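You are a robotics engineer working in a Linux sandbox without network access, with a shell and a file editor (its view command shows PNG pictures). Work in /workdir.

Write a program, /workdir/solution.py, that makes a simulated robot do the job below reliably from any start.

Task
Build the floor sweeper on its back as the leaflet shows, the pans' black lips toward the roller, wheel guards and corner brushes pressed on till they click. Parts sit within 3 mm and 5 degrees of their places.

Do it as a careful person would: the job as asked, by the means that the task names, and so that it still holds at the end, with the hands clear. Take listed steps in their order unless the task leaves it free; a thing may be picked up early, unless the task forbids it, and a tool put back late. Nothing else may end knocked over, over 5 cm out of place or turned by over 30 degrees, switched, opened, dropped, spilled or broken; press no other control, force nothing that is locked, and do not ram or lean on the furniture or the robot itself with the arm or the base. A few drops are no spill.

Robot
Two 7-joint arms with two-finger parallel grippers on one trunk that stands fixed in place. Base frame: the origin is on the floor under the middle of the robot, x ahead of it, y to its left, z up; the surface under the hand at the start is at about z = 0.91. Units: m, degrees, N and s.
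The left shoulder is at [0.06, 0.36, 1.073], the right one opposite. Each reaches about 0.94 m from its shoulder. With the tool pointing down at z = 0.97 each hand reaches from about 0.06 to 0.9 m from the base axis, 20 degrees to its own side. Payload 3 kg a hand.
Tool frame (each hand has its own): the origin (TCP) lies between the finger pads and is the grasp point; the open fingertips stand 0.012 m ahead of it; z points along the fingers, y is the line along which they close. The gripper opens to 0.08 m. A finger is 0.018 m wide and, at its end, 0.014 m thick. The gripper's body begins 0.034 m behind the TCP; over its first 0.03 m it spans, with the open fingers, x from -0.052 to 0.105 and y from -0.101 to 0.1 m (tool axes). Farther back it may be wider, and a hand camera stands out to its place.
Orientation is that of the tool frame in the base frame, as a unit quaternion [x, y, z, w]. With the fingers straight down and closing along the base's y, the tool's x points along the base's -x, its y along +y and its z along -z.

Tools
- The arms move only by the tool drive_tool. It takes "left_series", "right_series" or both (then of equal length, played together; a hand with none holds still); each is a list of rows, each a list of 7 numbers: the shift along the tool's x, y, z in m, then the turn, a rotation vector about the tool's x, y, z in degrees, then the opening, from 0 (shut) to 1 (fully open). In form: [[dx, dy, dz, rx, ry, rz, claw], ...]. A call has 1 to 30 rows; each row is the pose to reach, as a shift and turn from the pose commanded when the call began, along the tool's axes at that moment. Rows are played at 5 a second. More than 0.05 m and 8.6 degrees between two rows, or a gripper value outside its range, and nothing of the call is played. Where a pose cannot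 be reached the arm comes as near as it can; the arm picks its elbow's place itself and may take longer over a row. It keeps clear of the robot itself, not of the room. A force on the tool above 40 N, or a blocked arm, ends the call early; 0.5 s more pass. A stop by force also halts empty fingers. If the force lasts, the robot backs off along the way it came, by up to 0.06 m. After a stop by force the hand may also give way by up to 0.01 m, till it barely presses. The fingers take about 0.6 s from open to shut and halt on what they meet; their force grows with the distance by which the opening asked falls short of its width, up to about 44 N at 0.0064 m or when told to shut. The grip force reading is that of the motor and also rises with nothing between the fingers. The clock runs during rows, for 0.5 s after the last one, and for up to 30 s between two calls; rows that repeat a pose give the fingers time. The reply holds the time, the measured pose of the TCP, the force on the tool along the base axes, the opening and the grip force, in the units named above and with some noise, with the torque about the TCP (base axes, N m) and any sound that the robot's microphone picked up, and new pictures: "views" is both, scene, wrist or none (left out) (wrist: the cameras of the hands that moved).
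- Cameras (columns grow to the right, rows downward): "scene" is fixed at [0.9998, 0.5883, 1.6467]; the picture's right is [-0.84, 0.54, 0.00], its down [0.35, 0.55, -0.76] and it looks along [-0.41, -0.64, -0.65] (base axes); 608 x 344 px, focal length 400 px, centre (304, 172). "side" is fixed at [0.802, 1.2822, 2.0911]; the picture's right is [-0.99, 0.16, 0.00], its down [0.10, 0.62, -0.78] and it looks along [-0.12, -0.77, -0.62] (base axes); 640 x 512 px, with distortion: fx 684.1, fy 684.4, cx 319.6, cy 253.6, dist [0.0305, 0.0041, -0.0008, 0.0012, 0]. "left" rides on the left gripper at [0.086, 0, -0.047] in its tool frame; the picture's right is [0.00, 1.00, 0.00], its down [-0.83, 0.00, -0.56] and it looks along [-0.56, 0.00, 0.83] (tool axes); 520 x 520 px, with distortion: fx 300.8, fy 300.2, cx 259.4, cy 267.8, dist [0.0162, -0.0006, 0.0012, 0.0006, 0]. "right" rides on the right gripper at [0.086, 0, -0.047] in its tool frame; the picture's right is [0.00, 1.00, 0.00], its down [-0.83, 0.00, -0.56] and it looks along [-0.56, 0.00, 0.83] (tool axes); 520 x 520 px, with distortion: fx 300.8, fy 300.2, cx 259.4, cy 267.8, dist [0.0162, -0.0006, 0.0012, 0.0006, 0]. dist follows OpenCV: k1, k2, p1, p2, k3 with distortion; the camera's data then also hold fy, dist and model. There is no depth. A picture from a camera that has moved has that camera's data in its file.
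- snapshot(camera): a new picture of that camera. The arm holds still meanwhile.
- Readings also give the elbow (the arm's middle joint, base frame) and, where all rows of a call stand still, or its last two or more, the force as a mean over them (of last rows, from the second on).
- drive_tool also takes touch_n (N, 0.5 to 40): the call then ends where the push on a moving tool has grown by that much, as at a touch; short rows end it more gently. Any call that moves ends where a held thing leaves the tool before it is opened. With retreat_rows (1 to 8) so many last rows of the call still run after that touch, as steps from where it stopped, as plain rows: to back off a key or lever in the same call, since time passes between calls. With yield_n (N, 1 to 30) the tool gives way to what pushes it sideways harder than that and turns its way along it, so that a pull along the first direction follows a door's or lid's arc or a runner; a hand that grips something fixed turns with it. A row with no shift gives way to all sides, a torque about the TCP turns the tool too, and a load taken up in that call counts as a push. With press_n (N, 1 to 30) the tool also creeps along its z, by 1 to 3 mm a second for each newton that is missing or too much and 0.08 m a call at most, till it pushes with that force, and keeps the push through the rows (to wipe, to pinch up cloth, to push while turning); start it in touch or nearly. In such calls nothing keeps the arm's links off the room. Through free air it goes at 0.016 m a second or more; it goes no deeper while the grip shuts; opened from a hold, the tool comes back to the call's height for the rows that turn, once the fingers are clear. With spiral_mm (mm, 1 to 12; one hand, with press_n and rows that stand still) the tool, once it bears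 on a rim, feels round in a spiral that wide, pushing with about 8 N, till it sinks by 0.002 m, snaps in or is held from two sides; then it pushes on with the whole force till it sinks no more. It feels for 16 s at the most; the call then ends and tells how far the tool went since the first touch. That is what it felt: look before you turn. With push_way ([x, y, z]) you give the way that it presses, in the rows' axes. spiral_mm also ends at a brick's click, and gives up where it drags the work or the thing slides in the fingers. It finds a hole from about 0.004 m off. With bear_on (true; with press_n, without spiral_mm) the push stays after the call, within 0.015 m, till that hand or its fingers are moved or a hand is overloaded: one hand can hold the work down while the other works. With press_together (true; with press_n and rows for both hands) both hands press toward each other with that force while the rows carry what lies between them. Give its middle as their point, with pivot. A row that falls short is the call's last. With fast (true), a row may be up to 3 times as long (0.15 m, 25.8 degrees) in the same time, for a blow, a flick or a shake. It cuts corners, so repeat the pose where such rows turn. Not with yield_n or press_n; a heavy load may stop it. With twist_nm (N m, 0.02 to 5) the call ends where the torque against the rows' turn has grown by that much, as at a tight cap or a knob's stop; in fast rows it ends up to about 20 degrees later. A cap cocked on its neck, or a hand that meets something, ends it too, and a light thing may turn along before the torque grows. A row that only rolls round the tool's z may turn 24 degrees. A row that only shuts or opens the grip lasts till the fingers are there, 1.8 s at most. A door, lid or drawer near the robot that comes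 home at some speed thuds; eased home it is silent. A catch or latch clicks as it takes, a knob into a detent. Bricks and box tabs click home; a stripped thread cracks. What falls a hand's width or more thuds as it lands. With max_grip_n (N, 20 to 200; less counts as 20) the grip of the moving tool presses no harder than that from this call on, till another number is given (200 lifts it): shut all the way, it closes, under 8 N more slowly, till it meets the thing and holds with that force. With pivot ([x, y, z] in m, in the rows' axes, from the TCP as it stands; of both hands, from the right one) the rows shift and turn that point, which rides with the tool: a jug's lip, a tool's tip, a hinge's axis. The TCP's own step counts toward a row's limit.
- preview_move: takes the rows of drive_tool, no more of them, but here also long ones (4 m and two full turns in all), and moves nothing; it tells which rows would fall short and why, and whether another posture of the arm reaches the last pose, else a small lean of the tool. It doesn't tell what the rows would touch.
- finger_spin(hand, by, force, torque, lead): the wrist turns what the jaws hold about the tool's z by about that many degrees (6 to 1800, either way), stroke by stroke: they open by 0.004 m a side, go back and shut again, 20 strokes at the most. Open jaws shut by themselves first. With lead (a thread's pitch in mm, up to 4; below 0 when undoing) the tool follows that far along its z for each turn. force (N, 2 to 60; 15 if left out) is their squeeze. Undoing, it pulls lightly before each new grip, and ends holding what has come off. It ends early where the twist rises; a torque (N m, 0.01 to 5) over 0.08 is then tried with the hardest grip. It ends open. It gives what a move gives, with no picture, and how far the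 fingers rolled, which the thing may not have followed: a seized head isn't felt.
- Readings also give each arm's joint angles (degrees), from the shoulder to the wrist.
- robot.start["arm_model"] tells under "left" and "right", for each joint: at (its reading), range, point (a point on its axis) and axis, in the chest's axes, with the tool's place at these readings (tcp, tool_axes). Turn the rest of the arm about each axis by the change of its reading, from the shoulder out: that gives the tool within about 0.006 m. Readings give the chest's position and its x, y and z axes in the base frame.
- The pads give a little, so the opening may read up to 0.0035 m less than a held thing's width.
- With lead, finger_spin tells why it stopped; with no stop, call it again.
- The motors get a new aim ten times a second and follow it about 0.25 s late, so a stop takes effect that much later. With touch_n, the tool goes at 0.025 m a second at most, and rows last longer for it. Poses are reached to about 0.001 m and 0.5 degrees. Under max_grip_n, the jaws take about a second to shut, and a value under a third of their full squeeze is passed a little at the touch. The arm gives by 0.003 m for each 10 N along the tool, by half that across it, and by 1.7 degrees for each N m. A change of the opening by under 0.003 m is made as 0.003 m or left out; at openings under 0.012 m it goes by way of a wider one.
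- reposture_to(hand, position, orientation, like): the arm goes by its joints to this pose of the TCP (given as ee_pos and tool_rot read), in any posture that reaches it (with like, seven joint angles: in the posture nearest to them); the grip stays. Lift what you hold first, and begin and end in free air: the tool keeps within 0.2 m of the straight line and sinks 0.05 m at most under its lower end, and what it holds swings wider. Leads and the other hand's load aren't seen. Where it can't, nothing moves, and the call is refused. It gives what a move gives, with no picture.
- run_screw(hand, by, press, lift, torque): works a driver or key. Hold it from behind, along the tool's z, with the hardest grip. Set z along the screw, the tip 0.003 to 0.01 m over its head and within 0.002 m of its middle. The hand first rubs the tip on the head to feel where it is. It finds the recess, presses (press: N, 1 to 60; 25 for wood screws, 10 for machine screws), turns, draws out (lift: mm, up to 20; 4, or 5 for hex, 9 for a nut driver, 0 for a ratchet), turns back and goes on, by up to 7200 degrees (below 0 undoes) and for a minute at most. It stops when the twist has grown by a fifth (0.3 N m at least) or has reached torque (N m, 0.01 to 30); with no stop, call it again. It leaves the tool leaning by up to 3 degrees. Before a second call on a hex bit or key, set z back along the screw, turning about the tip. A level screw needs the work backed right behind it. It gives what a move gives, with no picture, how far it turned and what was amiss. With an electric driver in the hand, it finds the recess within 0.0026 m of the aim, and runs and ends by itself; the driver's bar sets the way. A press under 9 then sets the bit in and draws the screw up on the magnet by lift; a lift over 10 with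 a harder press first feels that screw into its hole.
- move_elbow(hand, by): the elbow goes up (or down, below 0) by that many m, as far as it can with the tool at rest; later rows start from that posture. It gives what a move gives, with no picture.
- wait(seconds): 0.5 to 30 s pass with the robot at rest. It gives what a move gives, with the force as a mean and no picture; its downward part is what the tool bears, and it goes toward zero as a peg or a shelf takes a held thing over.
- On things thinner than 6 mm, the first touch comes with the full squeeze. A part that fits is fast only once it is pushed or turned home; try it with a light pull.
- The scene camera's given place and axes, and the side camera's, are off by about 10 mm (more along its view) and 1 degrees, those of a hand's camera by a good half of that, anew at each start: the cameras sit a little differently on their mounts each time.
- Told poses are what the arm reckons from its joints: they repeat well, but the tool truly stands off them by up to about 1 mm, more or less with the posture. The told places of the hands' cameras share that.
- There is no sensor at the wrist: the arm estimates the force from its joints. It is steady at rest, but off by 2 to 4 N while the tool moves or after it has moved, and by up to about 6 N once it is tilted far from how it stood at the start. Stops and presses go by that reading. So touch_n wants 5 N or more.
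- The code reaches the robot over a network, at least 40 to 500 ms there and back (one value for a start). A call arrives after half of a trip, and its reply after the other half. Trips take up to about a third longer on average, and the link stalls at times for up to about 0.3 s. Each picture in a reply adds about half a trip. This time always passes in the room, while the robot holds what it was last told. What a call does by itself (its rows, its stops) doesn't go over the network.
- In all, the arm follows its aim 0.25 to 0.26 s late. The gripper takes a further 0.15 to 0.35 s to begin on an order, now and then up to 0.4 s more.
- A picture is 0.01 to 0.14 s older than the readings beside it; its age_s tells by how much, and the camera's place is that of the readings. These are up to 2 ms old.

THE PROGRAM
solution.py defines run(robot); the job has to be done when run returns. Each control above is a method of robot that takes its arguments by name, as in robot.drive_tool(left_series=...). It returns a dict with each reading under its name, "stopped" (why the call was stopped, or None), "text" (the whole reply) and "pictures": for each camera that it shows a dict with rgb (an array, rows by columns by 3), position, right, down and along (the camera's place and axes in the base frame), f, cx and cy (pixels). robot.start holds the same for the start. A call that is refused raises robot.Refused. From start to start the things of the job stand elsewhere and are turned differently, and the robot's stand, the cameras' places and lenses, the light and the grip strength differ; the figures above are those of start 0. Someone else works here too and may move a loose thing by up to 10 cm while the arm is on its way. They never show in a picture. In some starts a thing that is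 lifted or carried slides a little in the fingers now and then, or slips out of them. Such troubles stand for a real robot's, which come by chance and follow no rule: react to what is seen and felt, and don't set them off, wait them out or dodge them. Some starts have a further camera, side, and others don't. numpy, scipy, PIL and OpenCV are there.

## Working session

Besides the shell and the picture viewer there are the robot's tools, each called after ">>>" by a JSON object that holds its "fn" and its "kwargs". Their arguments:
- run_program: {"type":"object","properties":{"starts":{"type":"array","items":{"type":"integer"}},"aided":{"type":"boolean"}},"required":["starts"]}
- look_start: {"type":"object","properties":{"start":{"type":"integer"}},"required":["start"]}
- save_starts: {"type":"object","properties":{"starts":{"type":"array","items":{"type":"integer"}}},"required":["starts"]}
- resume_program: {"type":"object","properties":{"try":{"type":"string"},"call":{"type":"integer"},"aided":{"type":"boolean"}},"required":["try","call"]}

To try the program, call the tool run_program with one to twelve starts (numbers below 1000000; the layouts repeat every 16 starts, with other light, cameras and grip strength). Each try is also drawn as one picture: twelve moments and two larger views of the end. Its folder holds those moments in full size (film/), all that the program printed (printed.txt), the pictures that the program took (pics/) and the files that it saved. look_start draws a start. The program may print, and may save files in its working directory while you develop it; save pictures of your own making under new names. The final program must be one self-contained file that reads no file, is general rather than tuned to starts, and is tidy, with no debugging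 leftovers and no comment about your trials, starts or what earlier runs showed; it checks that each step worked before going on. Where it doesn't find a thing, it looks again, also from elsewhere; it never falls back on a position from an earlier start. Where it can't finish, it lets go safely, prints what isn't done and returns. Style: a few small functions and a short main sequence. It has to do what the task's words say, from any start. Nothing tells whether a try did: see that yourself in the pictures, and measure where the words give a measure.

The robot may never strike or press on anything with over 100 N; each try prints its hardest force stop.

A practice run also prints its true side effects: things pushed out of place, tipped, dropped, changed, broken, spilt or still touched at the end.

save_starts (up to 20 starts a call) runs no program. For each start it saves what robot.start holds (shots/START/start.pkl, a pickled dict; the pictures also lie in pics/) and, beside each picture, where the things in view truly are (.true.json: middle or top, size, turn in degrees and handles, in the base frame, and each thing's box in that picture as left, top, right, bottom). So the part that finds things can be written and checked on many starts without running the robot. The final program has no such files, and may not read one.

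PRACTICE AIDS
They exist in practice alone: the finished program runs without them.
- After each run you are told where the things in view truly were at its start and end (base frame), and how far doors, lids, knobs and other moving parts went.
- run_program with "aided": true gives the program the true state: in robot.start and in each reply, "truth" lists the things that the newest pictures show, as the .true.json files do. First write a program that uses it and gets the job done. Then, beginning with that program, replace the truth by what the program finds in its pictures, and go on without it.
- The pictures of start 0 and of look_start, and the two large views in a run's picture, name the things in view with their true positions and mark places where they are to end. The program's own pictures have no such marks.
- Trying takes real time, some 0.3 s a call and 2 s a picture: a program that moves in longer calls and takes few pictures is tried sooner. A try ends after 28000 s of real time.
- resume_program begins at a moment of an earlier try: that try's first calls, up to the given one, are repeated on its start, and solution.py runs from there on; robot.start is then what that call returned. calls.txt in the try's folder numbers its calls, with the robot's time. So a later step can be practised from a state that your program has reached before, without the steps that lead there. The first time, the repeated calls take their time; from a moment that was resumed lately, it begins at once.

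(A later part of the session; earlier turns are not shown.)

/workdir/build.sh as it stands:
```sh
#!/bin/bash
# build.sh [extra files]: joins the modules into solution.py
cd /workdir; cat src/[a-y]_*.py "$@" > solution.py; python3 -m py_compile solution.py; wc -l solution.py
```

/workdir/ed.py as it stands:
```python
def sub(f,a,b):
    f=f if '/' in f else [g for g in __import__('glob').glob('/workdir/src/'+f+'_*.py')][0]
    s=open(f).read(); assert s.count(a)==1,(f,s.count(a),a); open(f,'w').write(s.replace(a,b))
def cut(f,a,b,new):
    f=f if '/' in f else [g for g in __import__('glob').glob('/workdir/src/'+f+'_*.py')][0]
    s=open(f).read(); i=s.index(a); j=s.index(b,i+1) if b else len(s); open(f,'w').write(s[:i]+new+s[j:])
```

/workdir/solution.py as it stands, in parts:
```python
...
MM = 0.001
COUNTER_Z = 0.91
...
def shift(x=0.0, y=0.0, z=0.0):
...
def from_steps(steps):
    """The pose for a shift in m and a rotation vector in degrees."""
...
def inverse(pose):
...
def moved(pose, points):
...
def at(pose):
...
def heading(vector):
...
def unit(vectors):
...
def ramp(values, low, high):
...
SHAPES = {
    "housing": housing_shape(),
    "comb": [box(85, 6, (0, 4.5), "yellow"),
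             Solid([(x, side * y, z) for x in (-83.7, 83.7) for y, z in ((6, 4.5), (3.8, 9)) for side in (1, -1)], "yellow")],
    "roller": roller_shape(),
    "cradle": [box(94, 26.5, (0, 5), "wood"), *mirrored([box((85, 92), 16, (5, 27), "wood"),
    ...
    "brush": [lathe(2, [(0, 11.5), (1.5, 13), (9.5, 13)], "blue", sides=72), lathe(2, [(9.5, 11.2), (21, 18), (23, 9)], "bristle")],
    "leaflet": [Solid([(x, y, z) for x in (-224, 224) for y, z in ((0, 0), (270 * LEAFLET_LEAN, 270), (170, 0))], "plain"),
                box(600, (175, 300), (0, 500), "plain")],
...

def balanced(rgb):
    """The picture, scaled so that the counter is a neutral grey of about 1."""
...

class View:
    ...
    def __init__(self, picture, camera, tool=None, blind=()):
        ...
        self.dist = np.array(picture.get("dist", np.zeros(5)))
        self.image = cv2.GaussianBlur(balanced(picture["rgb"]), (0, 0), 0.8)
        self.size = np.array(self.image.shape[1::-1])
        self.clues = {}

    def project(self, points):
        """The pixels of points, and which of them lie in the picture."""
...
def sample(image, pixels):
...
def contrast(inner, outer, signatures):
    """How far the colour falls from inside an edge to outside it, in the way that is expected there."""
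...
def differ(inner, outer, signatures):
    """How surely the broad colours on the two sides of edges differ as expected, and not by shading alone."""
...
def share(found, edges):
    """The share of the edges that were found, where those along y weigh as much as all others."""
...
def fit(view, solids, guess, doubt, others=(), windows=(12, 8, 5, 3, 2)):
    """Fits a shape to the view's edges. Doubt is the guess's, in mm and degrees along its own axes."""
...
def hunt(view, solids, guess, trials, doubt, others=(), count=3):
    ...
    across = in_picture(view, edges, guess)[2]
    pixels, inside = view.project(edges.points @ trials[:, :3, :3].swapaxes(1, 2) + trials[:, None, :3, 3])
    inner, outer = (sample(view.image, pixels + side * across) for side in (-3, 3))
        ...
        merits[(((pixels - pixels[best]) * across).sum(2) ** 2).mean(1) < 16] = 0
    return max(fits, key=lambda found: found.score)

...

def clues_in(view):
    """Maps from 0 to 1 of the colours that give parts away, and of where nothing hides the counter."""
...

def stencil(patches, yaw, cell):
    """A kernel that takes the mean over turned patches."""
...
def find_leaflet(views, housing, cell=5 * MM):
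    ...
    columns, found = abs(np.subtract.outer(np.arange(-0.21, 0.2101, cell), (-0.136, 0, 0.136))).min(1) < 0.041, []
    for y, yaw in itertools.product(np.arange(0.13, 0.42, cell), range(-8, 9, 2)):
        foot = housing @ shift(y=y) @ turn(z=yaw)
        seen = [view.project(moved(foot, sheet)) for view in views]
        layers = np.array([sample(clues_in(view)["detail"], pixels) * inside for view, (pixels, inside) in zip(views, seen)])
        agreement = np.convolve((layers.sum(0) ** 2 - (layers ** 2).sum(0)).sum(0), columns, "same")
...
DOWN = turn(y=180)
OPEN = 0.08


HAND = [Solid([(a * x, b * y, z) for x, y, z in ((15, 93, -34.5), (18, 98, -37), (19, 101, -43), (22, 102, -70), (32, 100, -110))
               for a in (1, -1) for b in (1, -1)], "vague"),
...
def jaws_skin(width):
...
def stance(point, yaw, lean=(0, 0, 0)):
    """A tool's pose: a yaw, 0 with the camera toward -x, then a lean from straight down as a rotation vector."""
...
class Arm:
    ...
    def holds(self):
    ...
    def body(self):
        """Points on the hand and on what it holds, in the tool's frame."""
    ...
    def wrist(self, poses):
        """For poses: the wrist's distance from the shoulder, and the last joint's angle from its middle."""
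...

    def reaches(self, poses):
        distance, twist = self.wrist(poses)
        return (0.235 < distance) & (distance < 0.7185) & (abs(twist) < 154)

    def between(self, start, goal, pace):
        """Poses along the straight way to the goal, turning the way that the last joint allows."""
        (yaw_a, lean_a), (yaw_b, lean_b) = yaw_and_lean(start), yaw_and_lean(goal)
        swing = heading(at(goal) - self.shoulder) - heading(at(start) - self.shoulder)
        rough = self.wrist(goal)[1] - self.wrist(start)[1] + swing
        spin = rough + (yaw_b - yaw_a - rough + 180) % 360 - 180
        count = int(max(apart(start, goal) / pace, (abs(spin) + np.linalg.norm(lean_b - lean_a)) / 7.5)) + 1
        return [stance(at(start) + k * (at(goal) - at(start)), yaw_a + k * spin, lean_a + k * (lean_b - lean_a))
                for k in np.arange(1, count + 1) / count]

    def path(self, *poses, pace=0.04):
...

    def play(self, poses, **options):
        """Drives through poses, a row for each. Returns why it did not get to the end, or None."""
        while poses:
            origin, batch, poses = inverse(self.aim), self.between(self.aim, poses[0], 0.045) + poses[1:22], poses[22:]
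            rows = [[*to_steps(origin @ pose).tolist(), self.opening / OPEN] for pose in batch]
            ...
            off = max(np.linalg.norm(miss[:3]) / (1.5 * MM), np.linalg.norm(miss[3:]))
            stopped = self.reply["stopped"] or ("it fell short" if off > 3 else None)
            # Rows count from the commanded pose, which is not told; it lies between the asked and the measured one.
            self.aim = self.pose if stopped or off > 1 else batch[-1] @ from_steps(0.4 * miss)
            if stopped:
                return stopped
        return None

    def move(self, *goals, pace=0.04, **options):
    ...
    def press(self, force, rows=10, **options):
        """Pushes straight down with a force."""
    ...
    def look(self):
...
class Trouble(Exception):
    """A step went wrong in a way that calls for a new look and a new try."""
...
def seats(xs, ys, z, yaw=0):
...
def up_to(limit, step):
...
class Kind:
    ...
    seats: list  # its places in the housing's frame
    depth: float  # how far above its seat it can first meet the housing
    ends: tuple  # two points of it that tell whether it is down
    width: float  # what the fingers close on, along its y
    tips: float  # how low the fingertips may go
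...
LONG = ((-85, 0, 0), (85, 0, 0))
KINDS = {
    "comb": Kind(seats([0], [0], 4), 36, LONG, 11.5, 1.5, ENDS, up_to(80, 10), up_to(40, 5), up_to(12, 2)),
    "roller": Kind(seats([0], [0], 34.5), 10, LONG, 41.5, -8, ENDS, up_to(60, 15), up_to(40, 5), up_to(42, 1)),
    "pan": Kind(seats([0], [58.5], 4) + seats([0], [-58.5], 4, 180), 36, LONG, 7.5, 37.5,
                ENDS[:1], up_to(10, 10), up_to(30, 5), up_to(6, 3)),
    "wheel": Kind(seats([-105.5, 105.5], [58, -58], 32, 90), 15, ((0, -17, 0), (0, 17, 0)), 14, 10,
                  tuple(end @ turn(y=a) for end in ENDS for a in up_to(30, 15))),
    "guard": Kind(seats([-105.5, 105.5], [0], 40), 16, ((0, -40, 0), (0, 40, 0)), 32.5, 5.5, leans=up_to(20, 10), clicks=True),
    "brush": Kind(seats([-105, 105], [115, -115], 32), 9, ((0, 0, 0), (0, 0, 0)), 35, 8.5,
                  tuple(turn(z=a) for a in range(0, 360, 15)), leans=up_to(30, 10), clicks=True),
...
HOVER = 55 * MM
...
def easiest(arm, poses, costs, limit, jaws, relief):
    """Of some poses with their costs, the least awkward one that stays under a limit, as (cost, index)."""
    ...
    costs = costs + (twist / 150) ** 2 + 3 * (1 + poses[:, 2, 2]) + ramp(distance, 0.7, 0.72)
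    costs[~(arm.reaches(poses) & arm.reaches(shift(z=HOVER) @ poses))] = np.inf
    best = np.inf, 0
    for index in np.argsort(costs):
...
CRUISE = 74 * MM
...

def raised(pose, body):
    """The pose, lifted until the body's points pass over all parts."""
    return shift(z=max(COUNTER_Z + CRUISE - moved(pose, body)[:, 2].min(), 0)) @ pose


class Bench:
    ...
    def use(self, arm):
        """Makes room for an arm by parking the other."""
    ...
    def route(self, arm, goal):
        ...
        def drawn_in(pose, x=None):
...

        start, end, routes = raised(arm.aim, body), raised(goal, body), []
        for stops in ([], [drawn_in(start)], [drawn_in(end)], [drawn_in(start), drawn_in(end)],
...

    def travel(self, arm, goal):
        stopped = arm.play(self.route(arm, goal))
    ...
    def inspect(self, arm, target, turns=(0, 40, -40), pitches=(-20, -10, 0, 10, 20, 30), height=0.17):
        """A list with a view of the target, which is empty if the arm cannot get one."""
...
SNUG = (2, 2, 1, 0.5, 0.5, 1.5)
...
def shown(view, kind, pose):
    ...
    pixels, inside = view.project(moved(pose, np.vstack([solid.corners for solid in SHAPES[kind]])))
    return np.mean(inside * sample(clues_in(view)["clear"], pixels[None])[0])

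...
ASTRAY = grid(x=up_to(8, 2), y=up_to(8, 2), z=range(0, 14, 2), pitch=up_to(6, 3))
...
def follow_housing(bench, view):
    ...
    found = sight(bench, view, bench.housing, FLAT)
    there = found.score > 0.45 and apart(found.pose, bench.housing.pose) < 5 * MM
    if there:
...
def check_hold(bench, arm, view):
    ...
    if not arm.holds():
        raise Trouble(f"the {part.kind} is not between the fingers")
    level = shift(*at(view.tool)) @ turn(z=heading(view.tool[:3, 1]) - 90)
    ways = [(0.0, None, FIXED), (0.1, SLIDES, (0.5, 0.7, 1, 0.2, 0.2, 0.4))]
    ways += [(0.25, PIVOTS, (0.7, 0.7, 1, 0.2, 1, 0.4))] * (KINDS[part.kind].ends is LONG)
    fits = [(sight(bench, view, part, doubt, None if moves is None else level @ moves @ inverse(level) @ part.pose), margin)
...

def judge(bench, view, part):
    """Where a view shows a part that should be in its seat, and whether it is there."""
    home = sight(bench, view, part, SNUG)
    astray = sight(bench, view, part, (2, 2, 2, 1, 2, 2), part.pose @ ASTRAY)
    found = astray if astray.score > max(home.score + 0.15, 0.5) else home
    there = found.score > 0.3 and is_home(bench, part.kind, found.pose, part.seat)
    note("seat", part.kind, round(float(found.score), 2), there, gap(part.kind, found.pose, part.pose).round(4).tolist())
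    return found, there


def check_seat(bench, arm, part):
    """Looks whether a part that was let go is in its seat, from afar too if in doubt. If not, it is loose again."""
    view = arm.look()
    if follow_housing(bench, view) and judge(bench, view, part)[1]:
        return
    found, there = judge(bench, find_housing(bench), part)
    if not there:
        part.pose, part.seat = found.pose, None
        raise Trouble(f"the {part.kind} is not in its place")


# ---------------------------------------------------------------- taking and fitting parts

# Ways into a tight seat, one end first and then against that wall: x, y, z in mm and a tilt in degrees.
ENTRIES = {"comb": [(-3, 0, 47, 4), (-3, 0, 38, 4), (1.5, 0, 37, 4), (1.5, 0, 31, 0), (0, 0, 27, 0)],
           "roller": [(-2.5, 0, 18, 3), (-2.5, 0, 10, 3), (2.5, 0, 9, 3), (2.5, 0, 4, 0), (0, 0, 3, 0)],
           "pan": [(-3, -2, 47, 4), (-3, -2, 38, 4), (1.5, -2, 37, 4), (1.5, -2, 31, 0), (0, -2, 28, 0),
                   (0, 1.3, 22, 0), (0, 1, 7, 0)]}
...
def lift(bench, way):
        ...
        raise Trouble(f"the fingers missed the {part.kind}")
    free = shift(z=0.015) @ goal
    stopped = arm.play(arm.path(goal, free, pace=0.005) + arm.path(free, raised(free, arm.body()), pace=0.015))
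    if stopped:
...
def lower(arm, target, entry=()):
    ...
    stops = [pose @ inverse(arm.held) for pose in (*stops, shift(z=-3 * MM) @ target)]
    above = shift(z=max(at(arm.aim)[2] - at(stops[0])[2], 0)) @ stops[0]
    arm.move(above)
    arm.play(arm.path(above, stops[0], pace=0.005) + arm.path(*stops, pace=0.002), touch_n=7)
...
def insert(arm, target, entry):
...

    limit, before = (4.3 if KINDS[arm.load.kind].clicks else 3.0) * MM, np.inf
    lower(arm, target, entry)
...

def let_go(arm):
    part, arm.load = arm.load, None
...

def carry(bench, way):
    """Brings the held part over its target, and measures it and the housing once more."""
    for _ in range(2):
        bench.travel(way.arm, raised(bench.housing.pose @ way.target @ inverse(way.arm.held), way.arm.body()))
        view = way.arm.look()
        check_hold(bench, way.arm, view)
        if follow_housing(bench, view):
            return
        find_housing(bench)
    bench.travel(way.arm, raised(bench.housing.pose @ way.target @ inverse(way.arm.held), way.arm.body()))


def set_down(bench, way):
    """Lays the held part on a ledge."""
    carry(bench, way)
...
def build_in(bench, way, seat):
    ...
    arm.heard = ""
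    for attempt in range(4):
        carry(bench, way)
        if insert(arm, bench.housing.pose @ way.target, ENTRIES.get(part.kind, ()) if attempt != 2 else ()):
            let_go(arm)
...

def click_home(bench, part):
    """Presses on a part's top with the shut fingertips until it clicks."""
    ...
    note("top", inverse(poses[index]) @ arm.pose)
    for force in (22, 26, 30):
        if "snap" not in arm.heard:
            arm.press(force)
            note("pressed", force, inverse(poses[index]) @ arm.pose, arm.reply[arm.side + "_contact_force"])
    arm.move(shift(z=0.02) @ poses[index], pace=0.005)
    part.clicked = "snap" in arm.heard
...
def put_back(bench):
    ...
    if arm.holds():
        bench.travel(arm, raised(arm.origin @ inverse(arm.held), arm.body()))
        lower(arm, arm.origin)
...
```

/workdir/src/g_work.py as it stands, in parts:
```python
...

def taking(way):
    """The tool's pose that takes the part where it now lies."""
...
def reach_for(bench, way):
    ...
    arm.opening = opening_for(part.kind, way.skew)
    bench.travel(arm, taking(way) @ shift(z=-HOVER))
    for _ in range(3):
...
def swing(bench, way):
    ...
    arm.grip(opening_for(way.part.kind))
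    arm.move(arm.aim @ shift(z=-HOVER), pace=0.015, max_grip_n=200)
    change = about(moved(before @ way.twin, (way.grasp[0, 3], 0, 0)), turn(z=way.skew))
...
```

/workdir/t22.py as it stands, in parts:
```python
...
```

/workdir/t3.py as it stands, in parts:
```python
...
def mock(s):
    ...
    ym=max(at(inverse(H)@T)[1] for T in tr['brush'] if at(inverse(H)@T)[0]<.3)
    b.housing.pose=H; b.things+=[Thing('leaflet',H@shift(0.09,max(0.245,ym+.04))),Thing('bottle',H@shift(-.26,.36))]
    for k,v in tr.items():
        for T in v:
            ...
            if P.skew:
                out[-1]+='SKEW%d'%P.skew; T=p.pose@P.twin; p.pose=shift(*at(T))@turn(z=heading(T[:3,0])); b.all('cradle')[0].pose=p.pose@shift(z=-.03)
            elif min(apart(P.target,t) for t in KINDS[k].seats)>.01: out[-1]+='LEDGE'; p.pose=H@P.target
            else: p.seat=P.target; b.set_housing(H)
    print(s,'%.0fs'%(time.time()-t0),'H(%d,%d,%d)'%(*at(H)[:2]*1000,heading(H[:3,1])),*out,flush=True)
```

View /workdir/v/a.png

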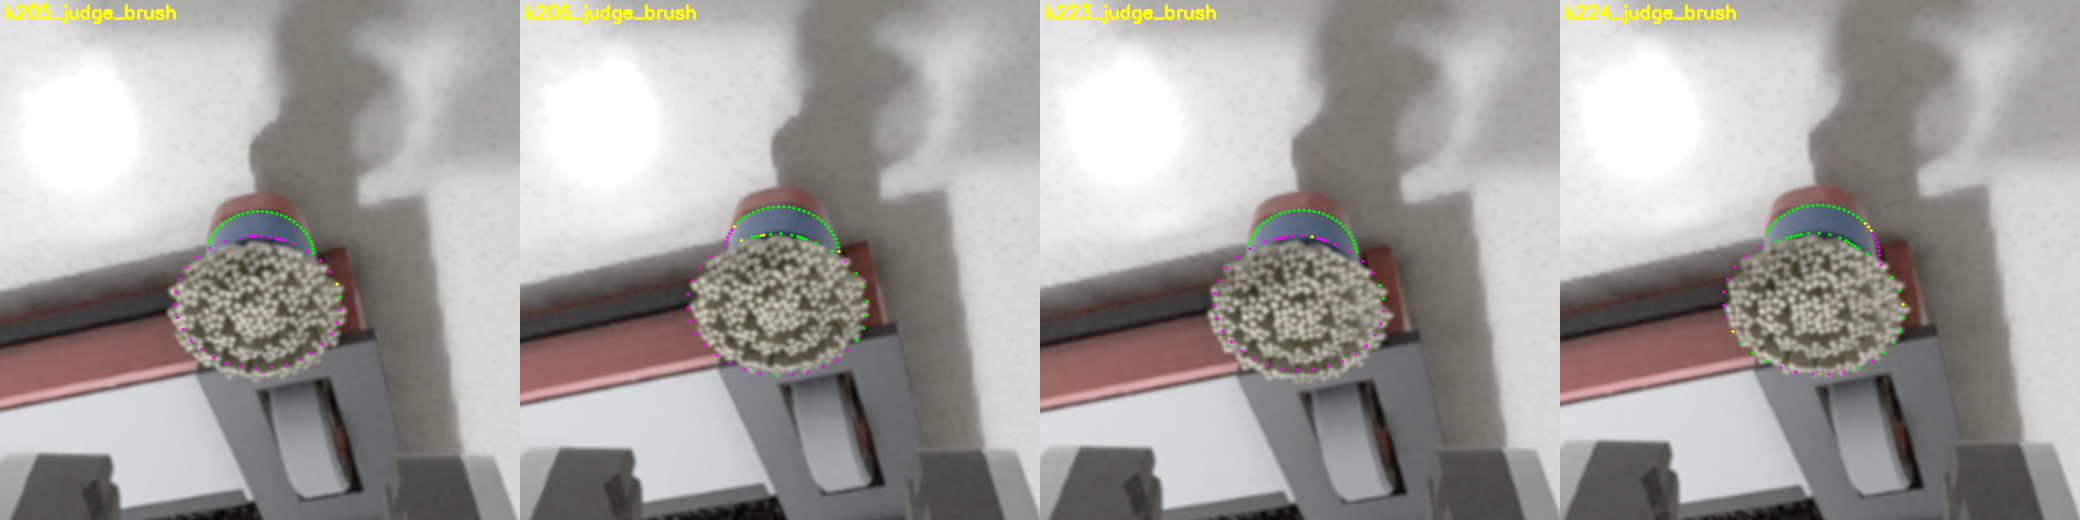

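```bash
cd /workdir && export OMP_NUM_THREADS=1 && cp -r src /tmp/src_017 && cat > /tmp/e2.py <<'E'
import sys; sys.path.insert(0,'/workdir')
from ed import *
sub('a','for x in (-224, 224)','for x in (-216, 216)')
sub('b','''        self.clues = {}
''','''
    @functools.cached_property
    def clear(self):
        """A map of where the fingers hide nothing."""
        clear = np.ones(self.image.shape[:2], np.uint8)
        for solids, pose in self.blind:
            for solid in solids:
                cv2.fillConvexPoly(clear, cv2.convexHull(self.project(moved(pose, solid.corners))[0].astype(np.int32)), 0)
        return clear
''')
cut('b','    pixels, inside = view.project(edges.points @ trials','    return max(fits, key','''
    def rate(poses):
        pixels, inside = view.project(edges.points @ poses[:, :3, :3].swapaxes(1, 2) + poses[:, None, :3, 3])
        inner, outer = (sample(view.image, pixels + side * across) for side in (-3, 3))
        clarity = ramp(contrast(inner, outer, edges.signatures) / (inner + outer + 0.3).mean(2), 0.015, 0.06)
        return share(inside * clarity * differ(inner, outer, edges.signatures), edges), (pixels * across).sum(2)

    merits, offsets = map(np.concatenate, zip(*(rate(trials[k:k + 100]) for k in range(0, len(trials), 100))))
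    for _ in range(count):
        best = merits.argmax()
        fits.append(fit(view, solids, trials[best], doubt, others, (6, 4, 3, 2)))
        merits[((offsets - offsets[best]) ** 2).mean(1) < 16] = 0
''')
cut('c','def clues_in','def stencil','''def clue_in(view, clue):
    """A map from 0 to 1 of a colour or texture that gives things away."""
    red, green, blue = cv2.split(view.image)
    total = red + green + blue + 0.1
    warm = np.minimum(red - blue, green - blue) / total
    if clue == "green":
        return ramp((green - np.maximum(red, blue)) / total, 0.05, 0.12)
    if clue == "red":
        return ramp(np.minimum(red - green, red - 2 * green + blue) / total, 0.02, 0.08)
    if clue == "yellow":
        return ramp(warm, 0.15, 0.23)
    if clue == "wood":
        return ramp(warm, 0.035, 0.07) * ramp((red - green) / total, 0.01, 0.04) * (warm < 0.22)
    if clue == "blue":
        return ramp((blue - red) / total, 0.06, 0.14)
    light = cv2.blur(cv2.dilate(cv2.blur(total, (5, 5)), np.ones((61, 61), np.uint8)), (61, 61))
    if clue == "dark":
        colour = np.maximum.reduce([abs(red - green), abs(green - blue), abs(blue - red)]) / (total + 0.3)
        return (1 - ramp(total / light, 0.3, 0.55)) * (1 - ramp(colour, 0.07, 0.14))
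    if clue == "tuft":
        rough = blurred(abs(total - blurred(total, 2)), 3) / light
        return ramp(1 - total / light, 0.15, 0.35) * ramp(rough, 0.004, 0.015)
    return np.clip((blurred(total, 1.5) - blurred(total, 5)) / light, -0.05, 0.05) * view.clear


def clue_map(views, clue, points):
    """A clue at points in the room, as the mean over the views that show them; near views count more."""
    total, weights = 0.0, 1e-9
    for view in views:
        pixels, inside = view.project(points)
        weight = inside * sample(view.clear, pixels) / ((points - at(view.camera)) ** 2).sum(-1) ** 2
        total, weights = total + weight * sample(clue_in(view, clue), pixels), weights + weight
    return (total / weights).astype(np.float32)


''')
sub('c','''    for y, yaw in itertools.product(np.arange(0.13''','''    prints = [clue_in(view, "print") for view in views]
    for y, yaw in itertools.product(np.arange(0.13''')
sub('c','''[sample(clues_in(view)["detail"], pixels) * inside for view, (pixels, inside) in zip(views, seen)]''','''[sample(image, pixels) * inside for image, (pixels, inside) in zip(prints, seen)]''')
sub('b','''def balanced(rgb):''','''def blurred(image, width):
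    return cv2.GaussianBlur(image, (0, 0), width)


def balanced(rgb):''')
sub('b','cv2.GaussianBlur(balanced(picture["rgb"]), (0, 0), 0.8)','blurred(balanced(picture["rgb"]), 0.8)')
sub('f','sample(clues_in(view)["clear"], pixels[None])','sample(view.clear, pixels[None])')

# arms
cut('d','    def reaches','    def between','''    def reaches(self, poses):
        distance, twist = self.wrist(poses)
        return (0.235 < distance) & (distance < STRETCH) & (abs(twist) < 154)

    def drawn_to(self, pose, nearest=0.0):
        """The pose, shifted level toward or away from the shoulder as far as the arm's length asks."""
        outward = unit((at(pose) - self.shoulder) * (1, 1, 0))
        for _ in range(4):
            distance = self.wrist(pose)[0]
            pose = shift(*outward * (np.clip(distance, nearest, STRETCH - 0.2 * MM) - distance)) @ pose
        return pose

''')
sub('d','OPEN = 0.08\n\n\n','OPEN = 0.08\nSTRETCH = 0.7185  # from shoulder to wrist\n')
sub('d','''    def play(self, poses, **options):
        """Drives through poses, a row for each. Returns why it did not get to the end, or None."""
        while poses:''','''    def play(self, poses, **options):
        """Drives through poses, a row for each. Returns why it did not get to the end, or None."""
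        patience = 0 if "press_n" in options else 2
        while poses:''')
sub('d','''            stopped = self.reply["stopped"] or ("it fell short" if off > 3 else None)
''','''            stopped = self.reply["stopped"]
''')
sub('d','''            if stopped:
                return stopped
        return None''','''            if stopped or off > 3 and not patience:
                return stopped or "it fell short"
            if off > 3:
                note("short", from_steps(miss))
                poses, patience = batch[-1:] + poses, patience - 1
        return None''')

# plans
sub('e','''    costs[~(arm.reaches(poses) & arm.reaches(shift(z=HOVER) @ poses))] = np.inf
''','''    costs += 3 * ~arm.reaches(shift(z=HOVER) @ poses)
    costs[~(arm.reaches(poses) & arm.reaches(poses @ shift(z=-0.01)))] = np.inf
''')
sub('e','''    depth: float  # how far above its seat it can first meet the housing
''','''    depth: float  # how far above its seat it can first meet the housing
    perch: float  # how far above its seat it stays at the least if it has missed the way in
''')
sub('e','seats([0], [0], 4), 36, LONG','seats([0], [0], 4), 36, 3.5, LONG')
sub('e','34.5), 10, LONG','34.5), 10, 7.5, LONG')
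sub('e','4, 180), 36, LONG','4, 180), 36, 5, LONG')
sub('e','32, 90), 15, (','32, 90), 15, 6.5, (')
sub('e','40), 16, (','40), 16, 6.5, (')
sub('e','32), 9, (','32), 9, 6.5, (')

# routes
sub('f','''def raised(pose, body):
    """The pose, lifted until the body's points pass over all parts."""
    return shift(z=max(COUNTER_Z + CRUISE - moved(pose, body)[:, 2].min(), 0)) @ pose
''','''def raised(arm, pose, body=None):
    """The pose, lifted until the hand and its load pass over all parts."""
    lowest = moved(pose, arm.body() if body is None else body)[:, 2].min()
    return arm.drawn_to(shift(z=max(COUNTER_Z + CRUISE - lowest, 0)) @ pose)
''')
cut('f','        start, end, routes = ','    def travel','''        start, end, routes = raised(arm, arm.aim), raised(arm, goal), []
        straight = arm.path(start, end)
        bowed = arm.drawn_to(straight[len(straight) // 2], 0.32)
        for stops in ([], [bowed], [drawn_in(start)], [drawn_in(end)], [drawn_in(start), drawn_in(end)],
                      [drawn_in(start, 0)], [drawn_in(end, 0)], [drawn_in(start, 0), drawn_in(end, 0)]):
            poses = np.array([raised(arm, pose, body) for pose in arm.path(start, *stops, end)])
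            room = min(min(relief.room(pose, body)[1] for pose in poses), 10 * MM)
            cramped = (arm.wrist(poses)[0] < min(0.29, arm.wrist(start)[0], arm.wrist(end)[0]) - MM).sum()
            routes.append((room - 10 * MM * (~arm.reaches(poses)).sum() - 0.3 * MM * cramped, list(poses)))
            if routes[-1][0] >= 10 * MM:
                break
        return arm.path(arm.aim, start) + max(routes, key=first)[1] + arm.path(end, goal)

''')

# work
sub('g','there = found.score > 0.45 and apart','there = found.score > 0.35 and apart')
sub('g','''        raise Trouble(f"the {part.kind} is not between the fingers")
''','''        raise Trouble(f"the {part.kind} is not between the fingers")
    if part.kind == "roller":  # from so near its bristles give no outline, so it is seated by touch
        return
''')
cut('g','def judge','# ---------------------------------------------------------------- taking','''def judge(bench, view, part):
    """Where a view shows a part that should be in its seat, and whether it is there."""
    found = sight(bench, view, part, SNUG)
    if found.score < 0.35 or KINDS[part.kind].ends is LONG:
        astray = sight(bench, view, part, (2, 2, 2, 1, 2, 2), part.pose @ ASTRAY)
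        found = astray if astray.score > max(found.score + 0.15, 0.5) else found
    there = found.score > 0.3 and is_home(bench, part.kind, found.pose, part.seat)
    note("seat", part.kind, round(float(found.score), 2), there)
    return found, there


def check_seat(bench, arm, part):
    """Looks whether a part that was let go is in its seat, from other sides if in doubt. If not, it is loose again."""
    fits = []
    for turns in (None, (0, 40, -40), (70, -70, 100, -100)):
        for view in [arm.look()] if turns is None else bench.inspect(arm, at(part.pose), turns):
            if not follow_housing(bench, view):
                find_housing(bench)
            found, there = judge(bench, view, part)
            if there:
                return
            fits.append(found)
    part.pose, part.seat = max(fits, key=lambda found: found.score).pose, None
    raise Trouble(f"the {part.kind} is not in its place")


''')
sub('g','''    free = shift(z=0.015) @ goal
    stopped = arm.play(arm.path(goal, free, pace=0.005) + arm.path(free, raised(free, arm.body()), pace=0.015))''',
'''    free = arm.drawn_to(shift(z=0.015) @ goal)
    stopped = arm.play(arm.path(goal, free, pace=0.005) + arm.path(free, raised(arm, free), pace=0.015))''')
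sub('g','''    above = shift(z=max(at(arm.aim)[2] - at(stops[0])[2], 0)) @ stops[0]
''','''    above = arm.drawn_to(shift(z=max(at(arm.aim)[2] - at(stops[0])[2], 0)) @ stops[0])
''')
cut('g','    limit, before = (4.3','def let_go','''    spec, before = KINDS[arm.load.kind], np.inf
    lower(arm, target, entry)
    while arm.holds() and (3 + 1.3 * spec.clicks) * MM < heights().max() < before - 2 * MM and np.ptp(heights()) < 7 * MM:
        before = heights().max()
        arm.press(8, spiral_mm=4)
        note("spiral", inverse(target) @ arm.pose @ arm.held, arm.width)
    return heights().max() < spec.perch * MM


''')
cut('g','def carry','def set_down','''def carry(bench, way):
    """Brings the held part over its target, and measures it and the housing once more."""
    arm = way.arm
    for again in (True, False):
        bench.travel(arm, raised(arm, bench.housing.pose @ way.target @ inverse(arm.held)))
        view = arm.look()
        check_hold(bench, arm, view)
        if follow_housing(bench, view):
            break
        if again:
            find_housing(bench)


''')
sub('g','''    for attempt in range(4):
        carry(bench, way)
        if insert(arm, bench.housing.pose @ way.target, ENTRIES.get(part.kind, ()) if attempt != 2 else ()):''','''    for attempt in range(3):
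        carry(bench, way)
        if insert(arm, bench.housing.pose @ way.target, ENTRIES.get(part.kind, ()) if attempt < 2 else ()):''')
cut('g','def click_home','    for force in (22','''def plan_press(bench, part):
    """An arm, and a pose at which its shut fingertips just touch the middle of a part's top."""
    top = moved(part.pose, (0, 0, max(solid.corners[:, 2].max() for solid in SHAPES[part.kind])))
    ways = list(itertools.product(range(0, 360, 30), up_to(30, 10)))
    poses = np.array([stance(top, heading(part.pose[:3, 0]) + yaw, (0, lean, 0)) @ shift(np.sign(lean) * 7 * MM, 0, -12 * MM)
                      for yaw, lean in ways])
    costs, relief = np.array([abs(lean) / 5 for _, lean in ways]), bench.relief(part)
    (cost, index), arm = min(((easiest(arm, poses, costs + 3 * (arm is not bench.active), np.inf, jaws_skin(0.0), relief), arm)
                              for arm in bench.arms), key=first)
    if cost == np.inf:
        raise Trouble(f"no hand gets at the {part.kind} to press it")
    return arm, poses[index]


def click_home(bench, part):
    """Presses on a part's top with the shut fingertips until it clicks."""
    arm, pose = plan_press(bench, part)
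    above = arm.drawn_to(shift(z=0.015) @ pose)
    bench.use(arm)
    arm.opening, arm.heard = 0, ""
    bench.travel(arm, above)
    arm.move(shift(z=-4 * MM) @ pose, pace=0.002, touch_n=6)
    note("top", arm.side, pose, inverse(pose) @ arm.pose)
''')
sub('g','inverse(poses[index]) @ arm.pose, arm.reply','inverse(pose) @ arm.pose, arm.reply')
sub('g','arm.move(shift(z=0.02) @ poses[index], pace=0.005)','arm.move(above, pace=0.005)')
sub('g','raised(arm.origin @ inverse(arm.held), arm.body())','raised(arm, arm.origin @ inverse(arm.held))')
E
python3 /tmp/e2.py && ./build.sh x/debug.py && python3 chk.py && grep -n "clues_in\|raised(" solution.py; python3 - <<'E'
from dev import *
for lean in (-20,0,20):
    P=stance((0,0,0),0,(0,lean,0))@shift(np.sign(lean)*7*MM,0,-12*MM); print(lean,(moved(P,np.array([(-9,0,12),(9,0,12)])*MM)*1000).round(1).tolist())
E
python3 t22.py | cut -c1-140 | grep -v '^$' | head -16
```

```text
1565 solution.py
undefined self top
undefined pose top
undefined c top
undefined d top
undefined upper top
unused ['time']
long [199, 330, 759, 1141, 1526, 1527, 1532, 1535, 1542, 1544, 1546, 1548, 1557, 1563]
868:def raised(arm, pose, body=None):
916:        start, end, routes = raised(arm, arm.aim), raised(arm, goal), []
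921:            poses = np.array([raised(arm, pose, body) for pose in arm.path(start, *stops, end)])
1303:    stopped = arm.play(arm.path(goal, free, pace=0.005) + arm.path(free, raised(arm, free), pace=0.015))
1345:        bench.travel(arm, raised(arm, bench.housing.pose @ way.target @ inverse(arm.held)))
1414:        bench.travel(arm, raised(arm, arm.origin @ inverse(arm.held)))
-20 [[15.0, 0.0, 5.5], [-1.9, 0.0, -0.7]]
0 [[9.0, 0.0, 0.0], [-9.0, 0.0, -0.0]]
20 [[1.9, 0.0, -0.7], [-15.0, 0.0, 5.5]]
base MB 103
017_start21 45s c1 r1 p0 p0 w0 w0 w0 w0 g0 g0 b1 b1 b1 b3
peak MB 281
         3188440 function calls (3188430 primitive calls) in 46.400 seconds
   Ordered by: cumulative time
   List reduced from 406 to 16 due to restriction <16>
   ncalls  tottime  percall  cumtime  percall filename:lineno(function)
        1    0.001    0.001   46.401   46.401 {built-in method builtins.exec}
        1    0.001    0.001   46.400   46.400 <string>:1(<module>)
        1    0.000    0.000   45.101   45.101 <string>:1080(take_stock)
        6    0.002    0.000   43.682    7.280 <string>:1053(discover)
        6    0.162    0.027   24.527    4.088 <string>:503(search)
      987    0.020    0.000   18.165    0.018 <string>:511(<genexpr>)
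       39    0.024    0.001   17.897    0.459 <string>:1030(measure)
      658   17.731    0.027   17.731    0.027 {filter2D}
       63    0.088    0.001   17.563    0.279 <string>:403(hunt)
```

```bash
cd /workdir && export OMP_NUM_THREADS=1 && cat > /tmp/e3.py <<'E'
import sys; sys.path.insert(0,'/workdir')
from ed import *
sub('g','''def taking(way):''','''def hovering(arm, pose):
    return arm.drawn_to(pose @ shift(z=-HOVER))


def taking(way):''')
s=open('/workdir/src/g_work.py').read()
s=s.replace('taking(way) @ shift(z=-HOVER)','hovering(arm, taking(way))').replace('arm.aim @ shift(z=-HOVER)','hovering(arm, arm.aim)')
open('/workdir/src/g_work.py','w').write(s)
sub('/workdir/t3.py','''    b.housing.pose=H; b.things+=[Thing('leaflet',H@shift(0.09,max(0.245,ym+.04))),Thing('bottle',H@shift(-.26,.36))]
''','''    b.housing.pose=H; th=[('leaflet',H@shift(0.09,max(0.245,ym+.04))),('bottle',H@shift(-.26,.36))]
    for f in sorted(glob.glob('runs/0[1-9]*/k000_survey.pkl')):
        if int(f.split('start')[1].split('/')[0])%16==s and f>'runs/016': th=pickle.load(open(f,'rb'))['things'][1:]; b.real=1
    b.things+=[Thing(k,T) for k,T in th]
''')
sub('/workdir/t3.py','''p.pose=shift(*at(T))@turn(z=heading(T[:3,0])); b.all('cradle')[0].pose=p.pose@shift(z=-.03)''','''p.pose=shift(*at(T))@turn(z=heading(T[:3,0]))
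            if P.skew and k=='roller': b.all('cradle')[0].pose=p.pose@shift(z=-.03)
            elif P.skew: pass''')
sub('/workdir/t3.py','''            else: p.seat=P.target; b.set_housing(H)
''','''            else:
                p.seat=P.target; b.set_housing(H)
                if KINDS[k].clicks:
                    try: a,T=plan_press(b,p); l=abs(yaw_and_lean(T)[1]).max(); out[-1]+=('p%s%d'%(a.side[0],round(l)) if l>1 or a is not b.active else ''); b.active=a
                    except Trouble: out[-1]+='NOPRESS'
''')
sub('/workdir/t3.py',"print(s,'%.0fs'","print(s,'real'*hasattr(b,'real'),'%.0fs'")
E
python3 /tmp/e3.py && ./build.sh x/debug.py; (timeout 560 python3 t3.py 0 1 2 3 4 5 6 7 > a.txt &  timeout 560 python3 t3.py 8 9 10 11 12 13 14 15 > b.txt; wait); cat a.txt b.txt
```

```text
1569 solution.py
0 real 12s H(655,-87,-45) cR11.1(-80,-10,-6)LEDGE cR1.9 rR7.9(-60,-19,-21) pL1.8 pL5.5(0,30,0) wL0.6 wL0.6 wL1.5 wR1.6 gR0.9 gR1.1 bR0.6 bR0.8 bR1.3 bR2.0(0,-10,0)pr10
1 real 15s H(637,72,-42) cL5.7(0,15,0) rL15.6(-45,17,38)SKEW-15 rL12.7(60,17,36) pL1.0 pL0.9 wL0.5 wL0.5 wL0.6 wL0.5 gL1.0 gL1.6 bL0.4 bL0.4 bL1.2pl10 bR1.5
2  59s H(662,2,-44) cR4.4(-10,0,-2) rL17.8(-60,24,19)SKEW-15 rL17.1(60,24,19) pL0.9 pL1.4 wL0.6 wL0.6 wL0.6 wL1.5 gL0.9 gL1.5 bR1.1 bR0.6 bR0.7 brush:NONE(313,295)
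3 real 10s H(634,1,-46) cL12.0(-70,10,0) rL8.1(-45,9,32) pL0.9 pL1.0 wL0.6 wL0.6 wL0.5 wL0.8 gL1.0 gL1.4 bR1.1 bR0.6 bR0.9 bR2.1(0,10,0)pr10
4 real 8s H(454,468,-1) cL5.9(0,0,4) rL1.3(0,0,8) pL0.8 pL0.9 wL0.6 wL0.6 wL0.7 wL0.7 gL0.9 gL1.6 bL0.4 bL0.5 bL0.5 bR1.2
5 real 10s H(581,-3,-49) cR18.4(80,-10,-12)LEDGE cR2.0 rL4.9(-30,5,12) pL0.7 pL1.0 wL0.6 wL0.6 wL0.6 wL0.7 gL0.9 gL1.5 bL0.4 bL0.6 bL0.9 bR1.6
6 real 12s H(723,59,-47) cL11.8(-50,10,6) rL8.8(-60,14,29) pL1.0 pL3.5(0,20,0) wL0.5 wL0.5 wL0.5 wL1.4 gL1.0 gL1.6 bL0.4 bL0.5 bR1.7 bL6.4(0,30,0)pl30
7 real 7s H(615,108,-42) cL7.9(-50,0,4) rL2.9(0,0,27) pL0.9 pL0.9 wL0.5 wL0.6 wL0.6 wL0.6 gL1.1 gL1.7 bL0.5 bL0.5 bL0.4 bR1.1
8 real 16s H(673,56,-44) cL15.8(-10,20,6) rL6.8(15,24,18) pL0.9 pL1.0 wL0.5 wL0.6 wL0.6 wL0.6 gL1.0 gR1.5 bR0.5 bR0.8 bL1.2 bL3.1(0,-20,0)pl20
9 real 16s H(647,134,-49) cL12.8(-20,10,2) rL6.6(-30,20,10) pL1.0 pL1.0 wL0.5 wL0.5 wL0.5 wL0.5 gL1.1 gL1.6 bL0.4 bL0.4 bL0.5 bR1.0
10 real 17s H(643,2,-46) cL12.7(-70,5,6) rL12.7(60,17,36)SKEW-15 rL13.6(-60,13,36) pL1.0 pL2.7(0,15,0) wL0.6 wL0.6 wL0.6 wL0.7 gL1.0 gR1.5 bR0.6 bR0.6 bR0.6 bR3.0(0,10,0)pr10
11  14s H(613,96,-40) cL8.3(-40,0,4) rL2.5(0,0,13) pL0.9 pL0.9 wL0.5 wL0.6 wL0.6 wL0.5 gL1.0 gR1.5 bR0.5 bR0.7 bL1.1 bL0.5
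12  8s H(462,454,0) cL5.4(0,0,-4) rL0.8 pL0.9 pL0.8 wL0.7 wL0.7 wL0.7 wL0.8 gL1.0 gL1.5 bL0.5 bL0.5 bL0.6 bL1.7(0,10,0)pl10
13 real 8s H(598,36,-46) cR13.5(-50,-25,-6) rL3.4(0,5,8) pL0.8 pL1.0 wL0.6 wL0.6 wL0.6 wL0.8 gL1.0 gL1.6 bL0.4 bR1.3 bR0.7 bR1.0
14  10s H(634,23,-44) cL8.2(-50,0,4) rL5.3(-15,9,24) pL0.8 pL0.9 wL0.6 wL0.6 wL0.7 wL0.8 gL1.0 gR1.5 bR0.5 bR0.5 bR0.7 bL2.2(0,-10,0)pl10
15  18s H(641,74,-42) cL9.4(-80,5,4)LEDGE cL2.2 rL7.4(60,15,12) pL1.0 pL1.4(0,5,0) wL0.6 wL0.6 wL0.6 wL0.6 gL1.0 gL1.6 bL0.4 bR1.4 bR1.1 bL2.4(0,-10,0)pl10
```

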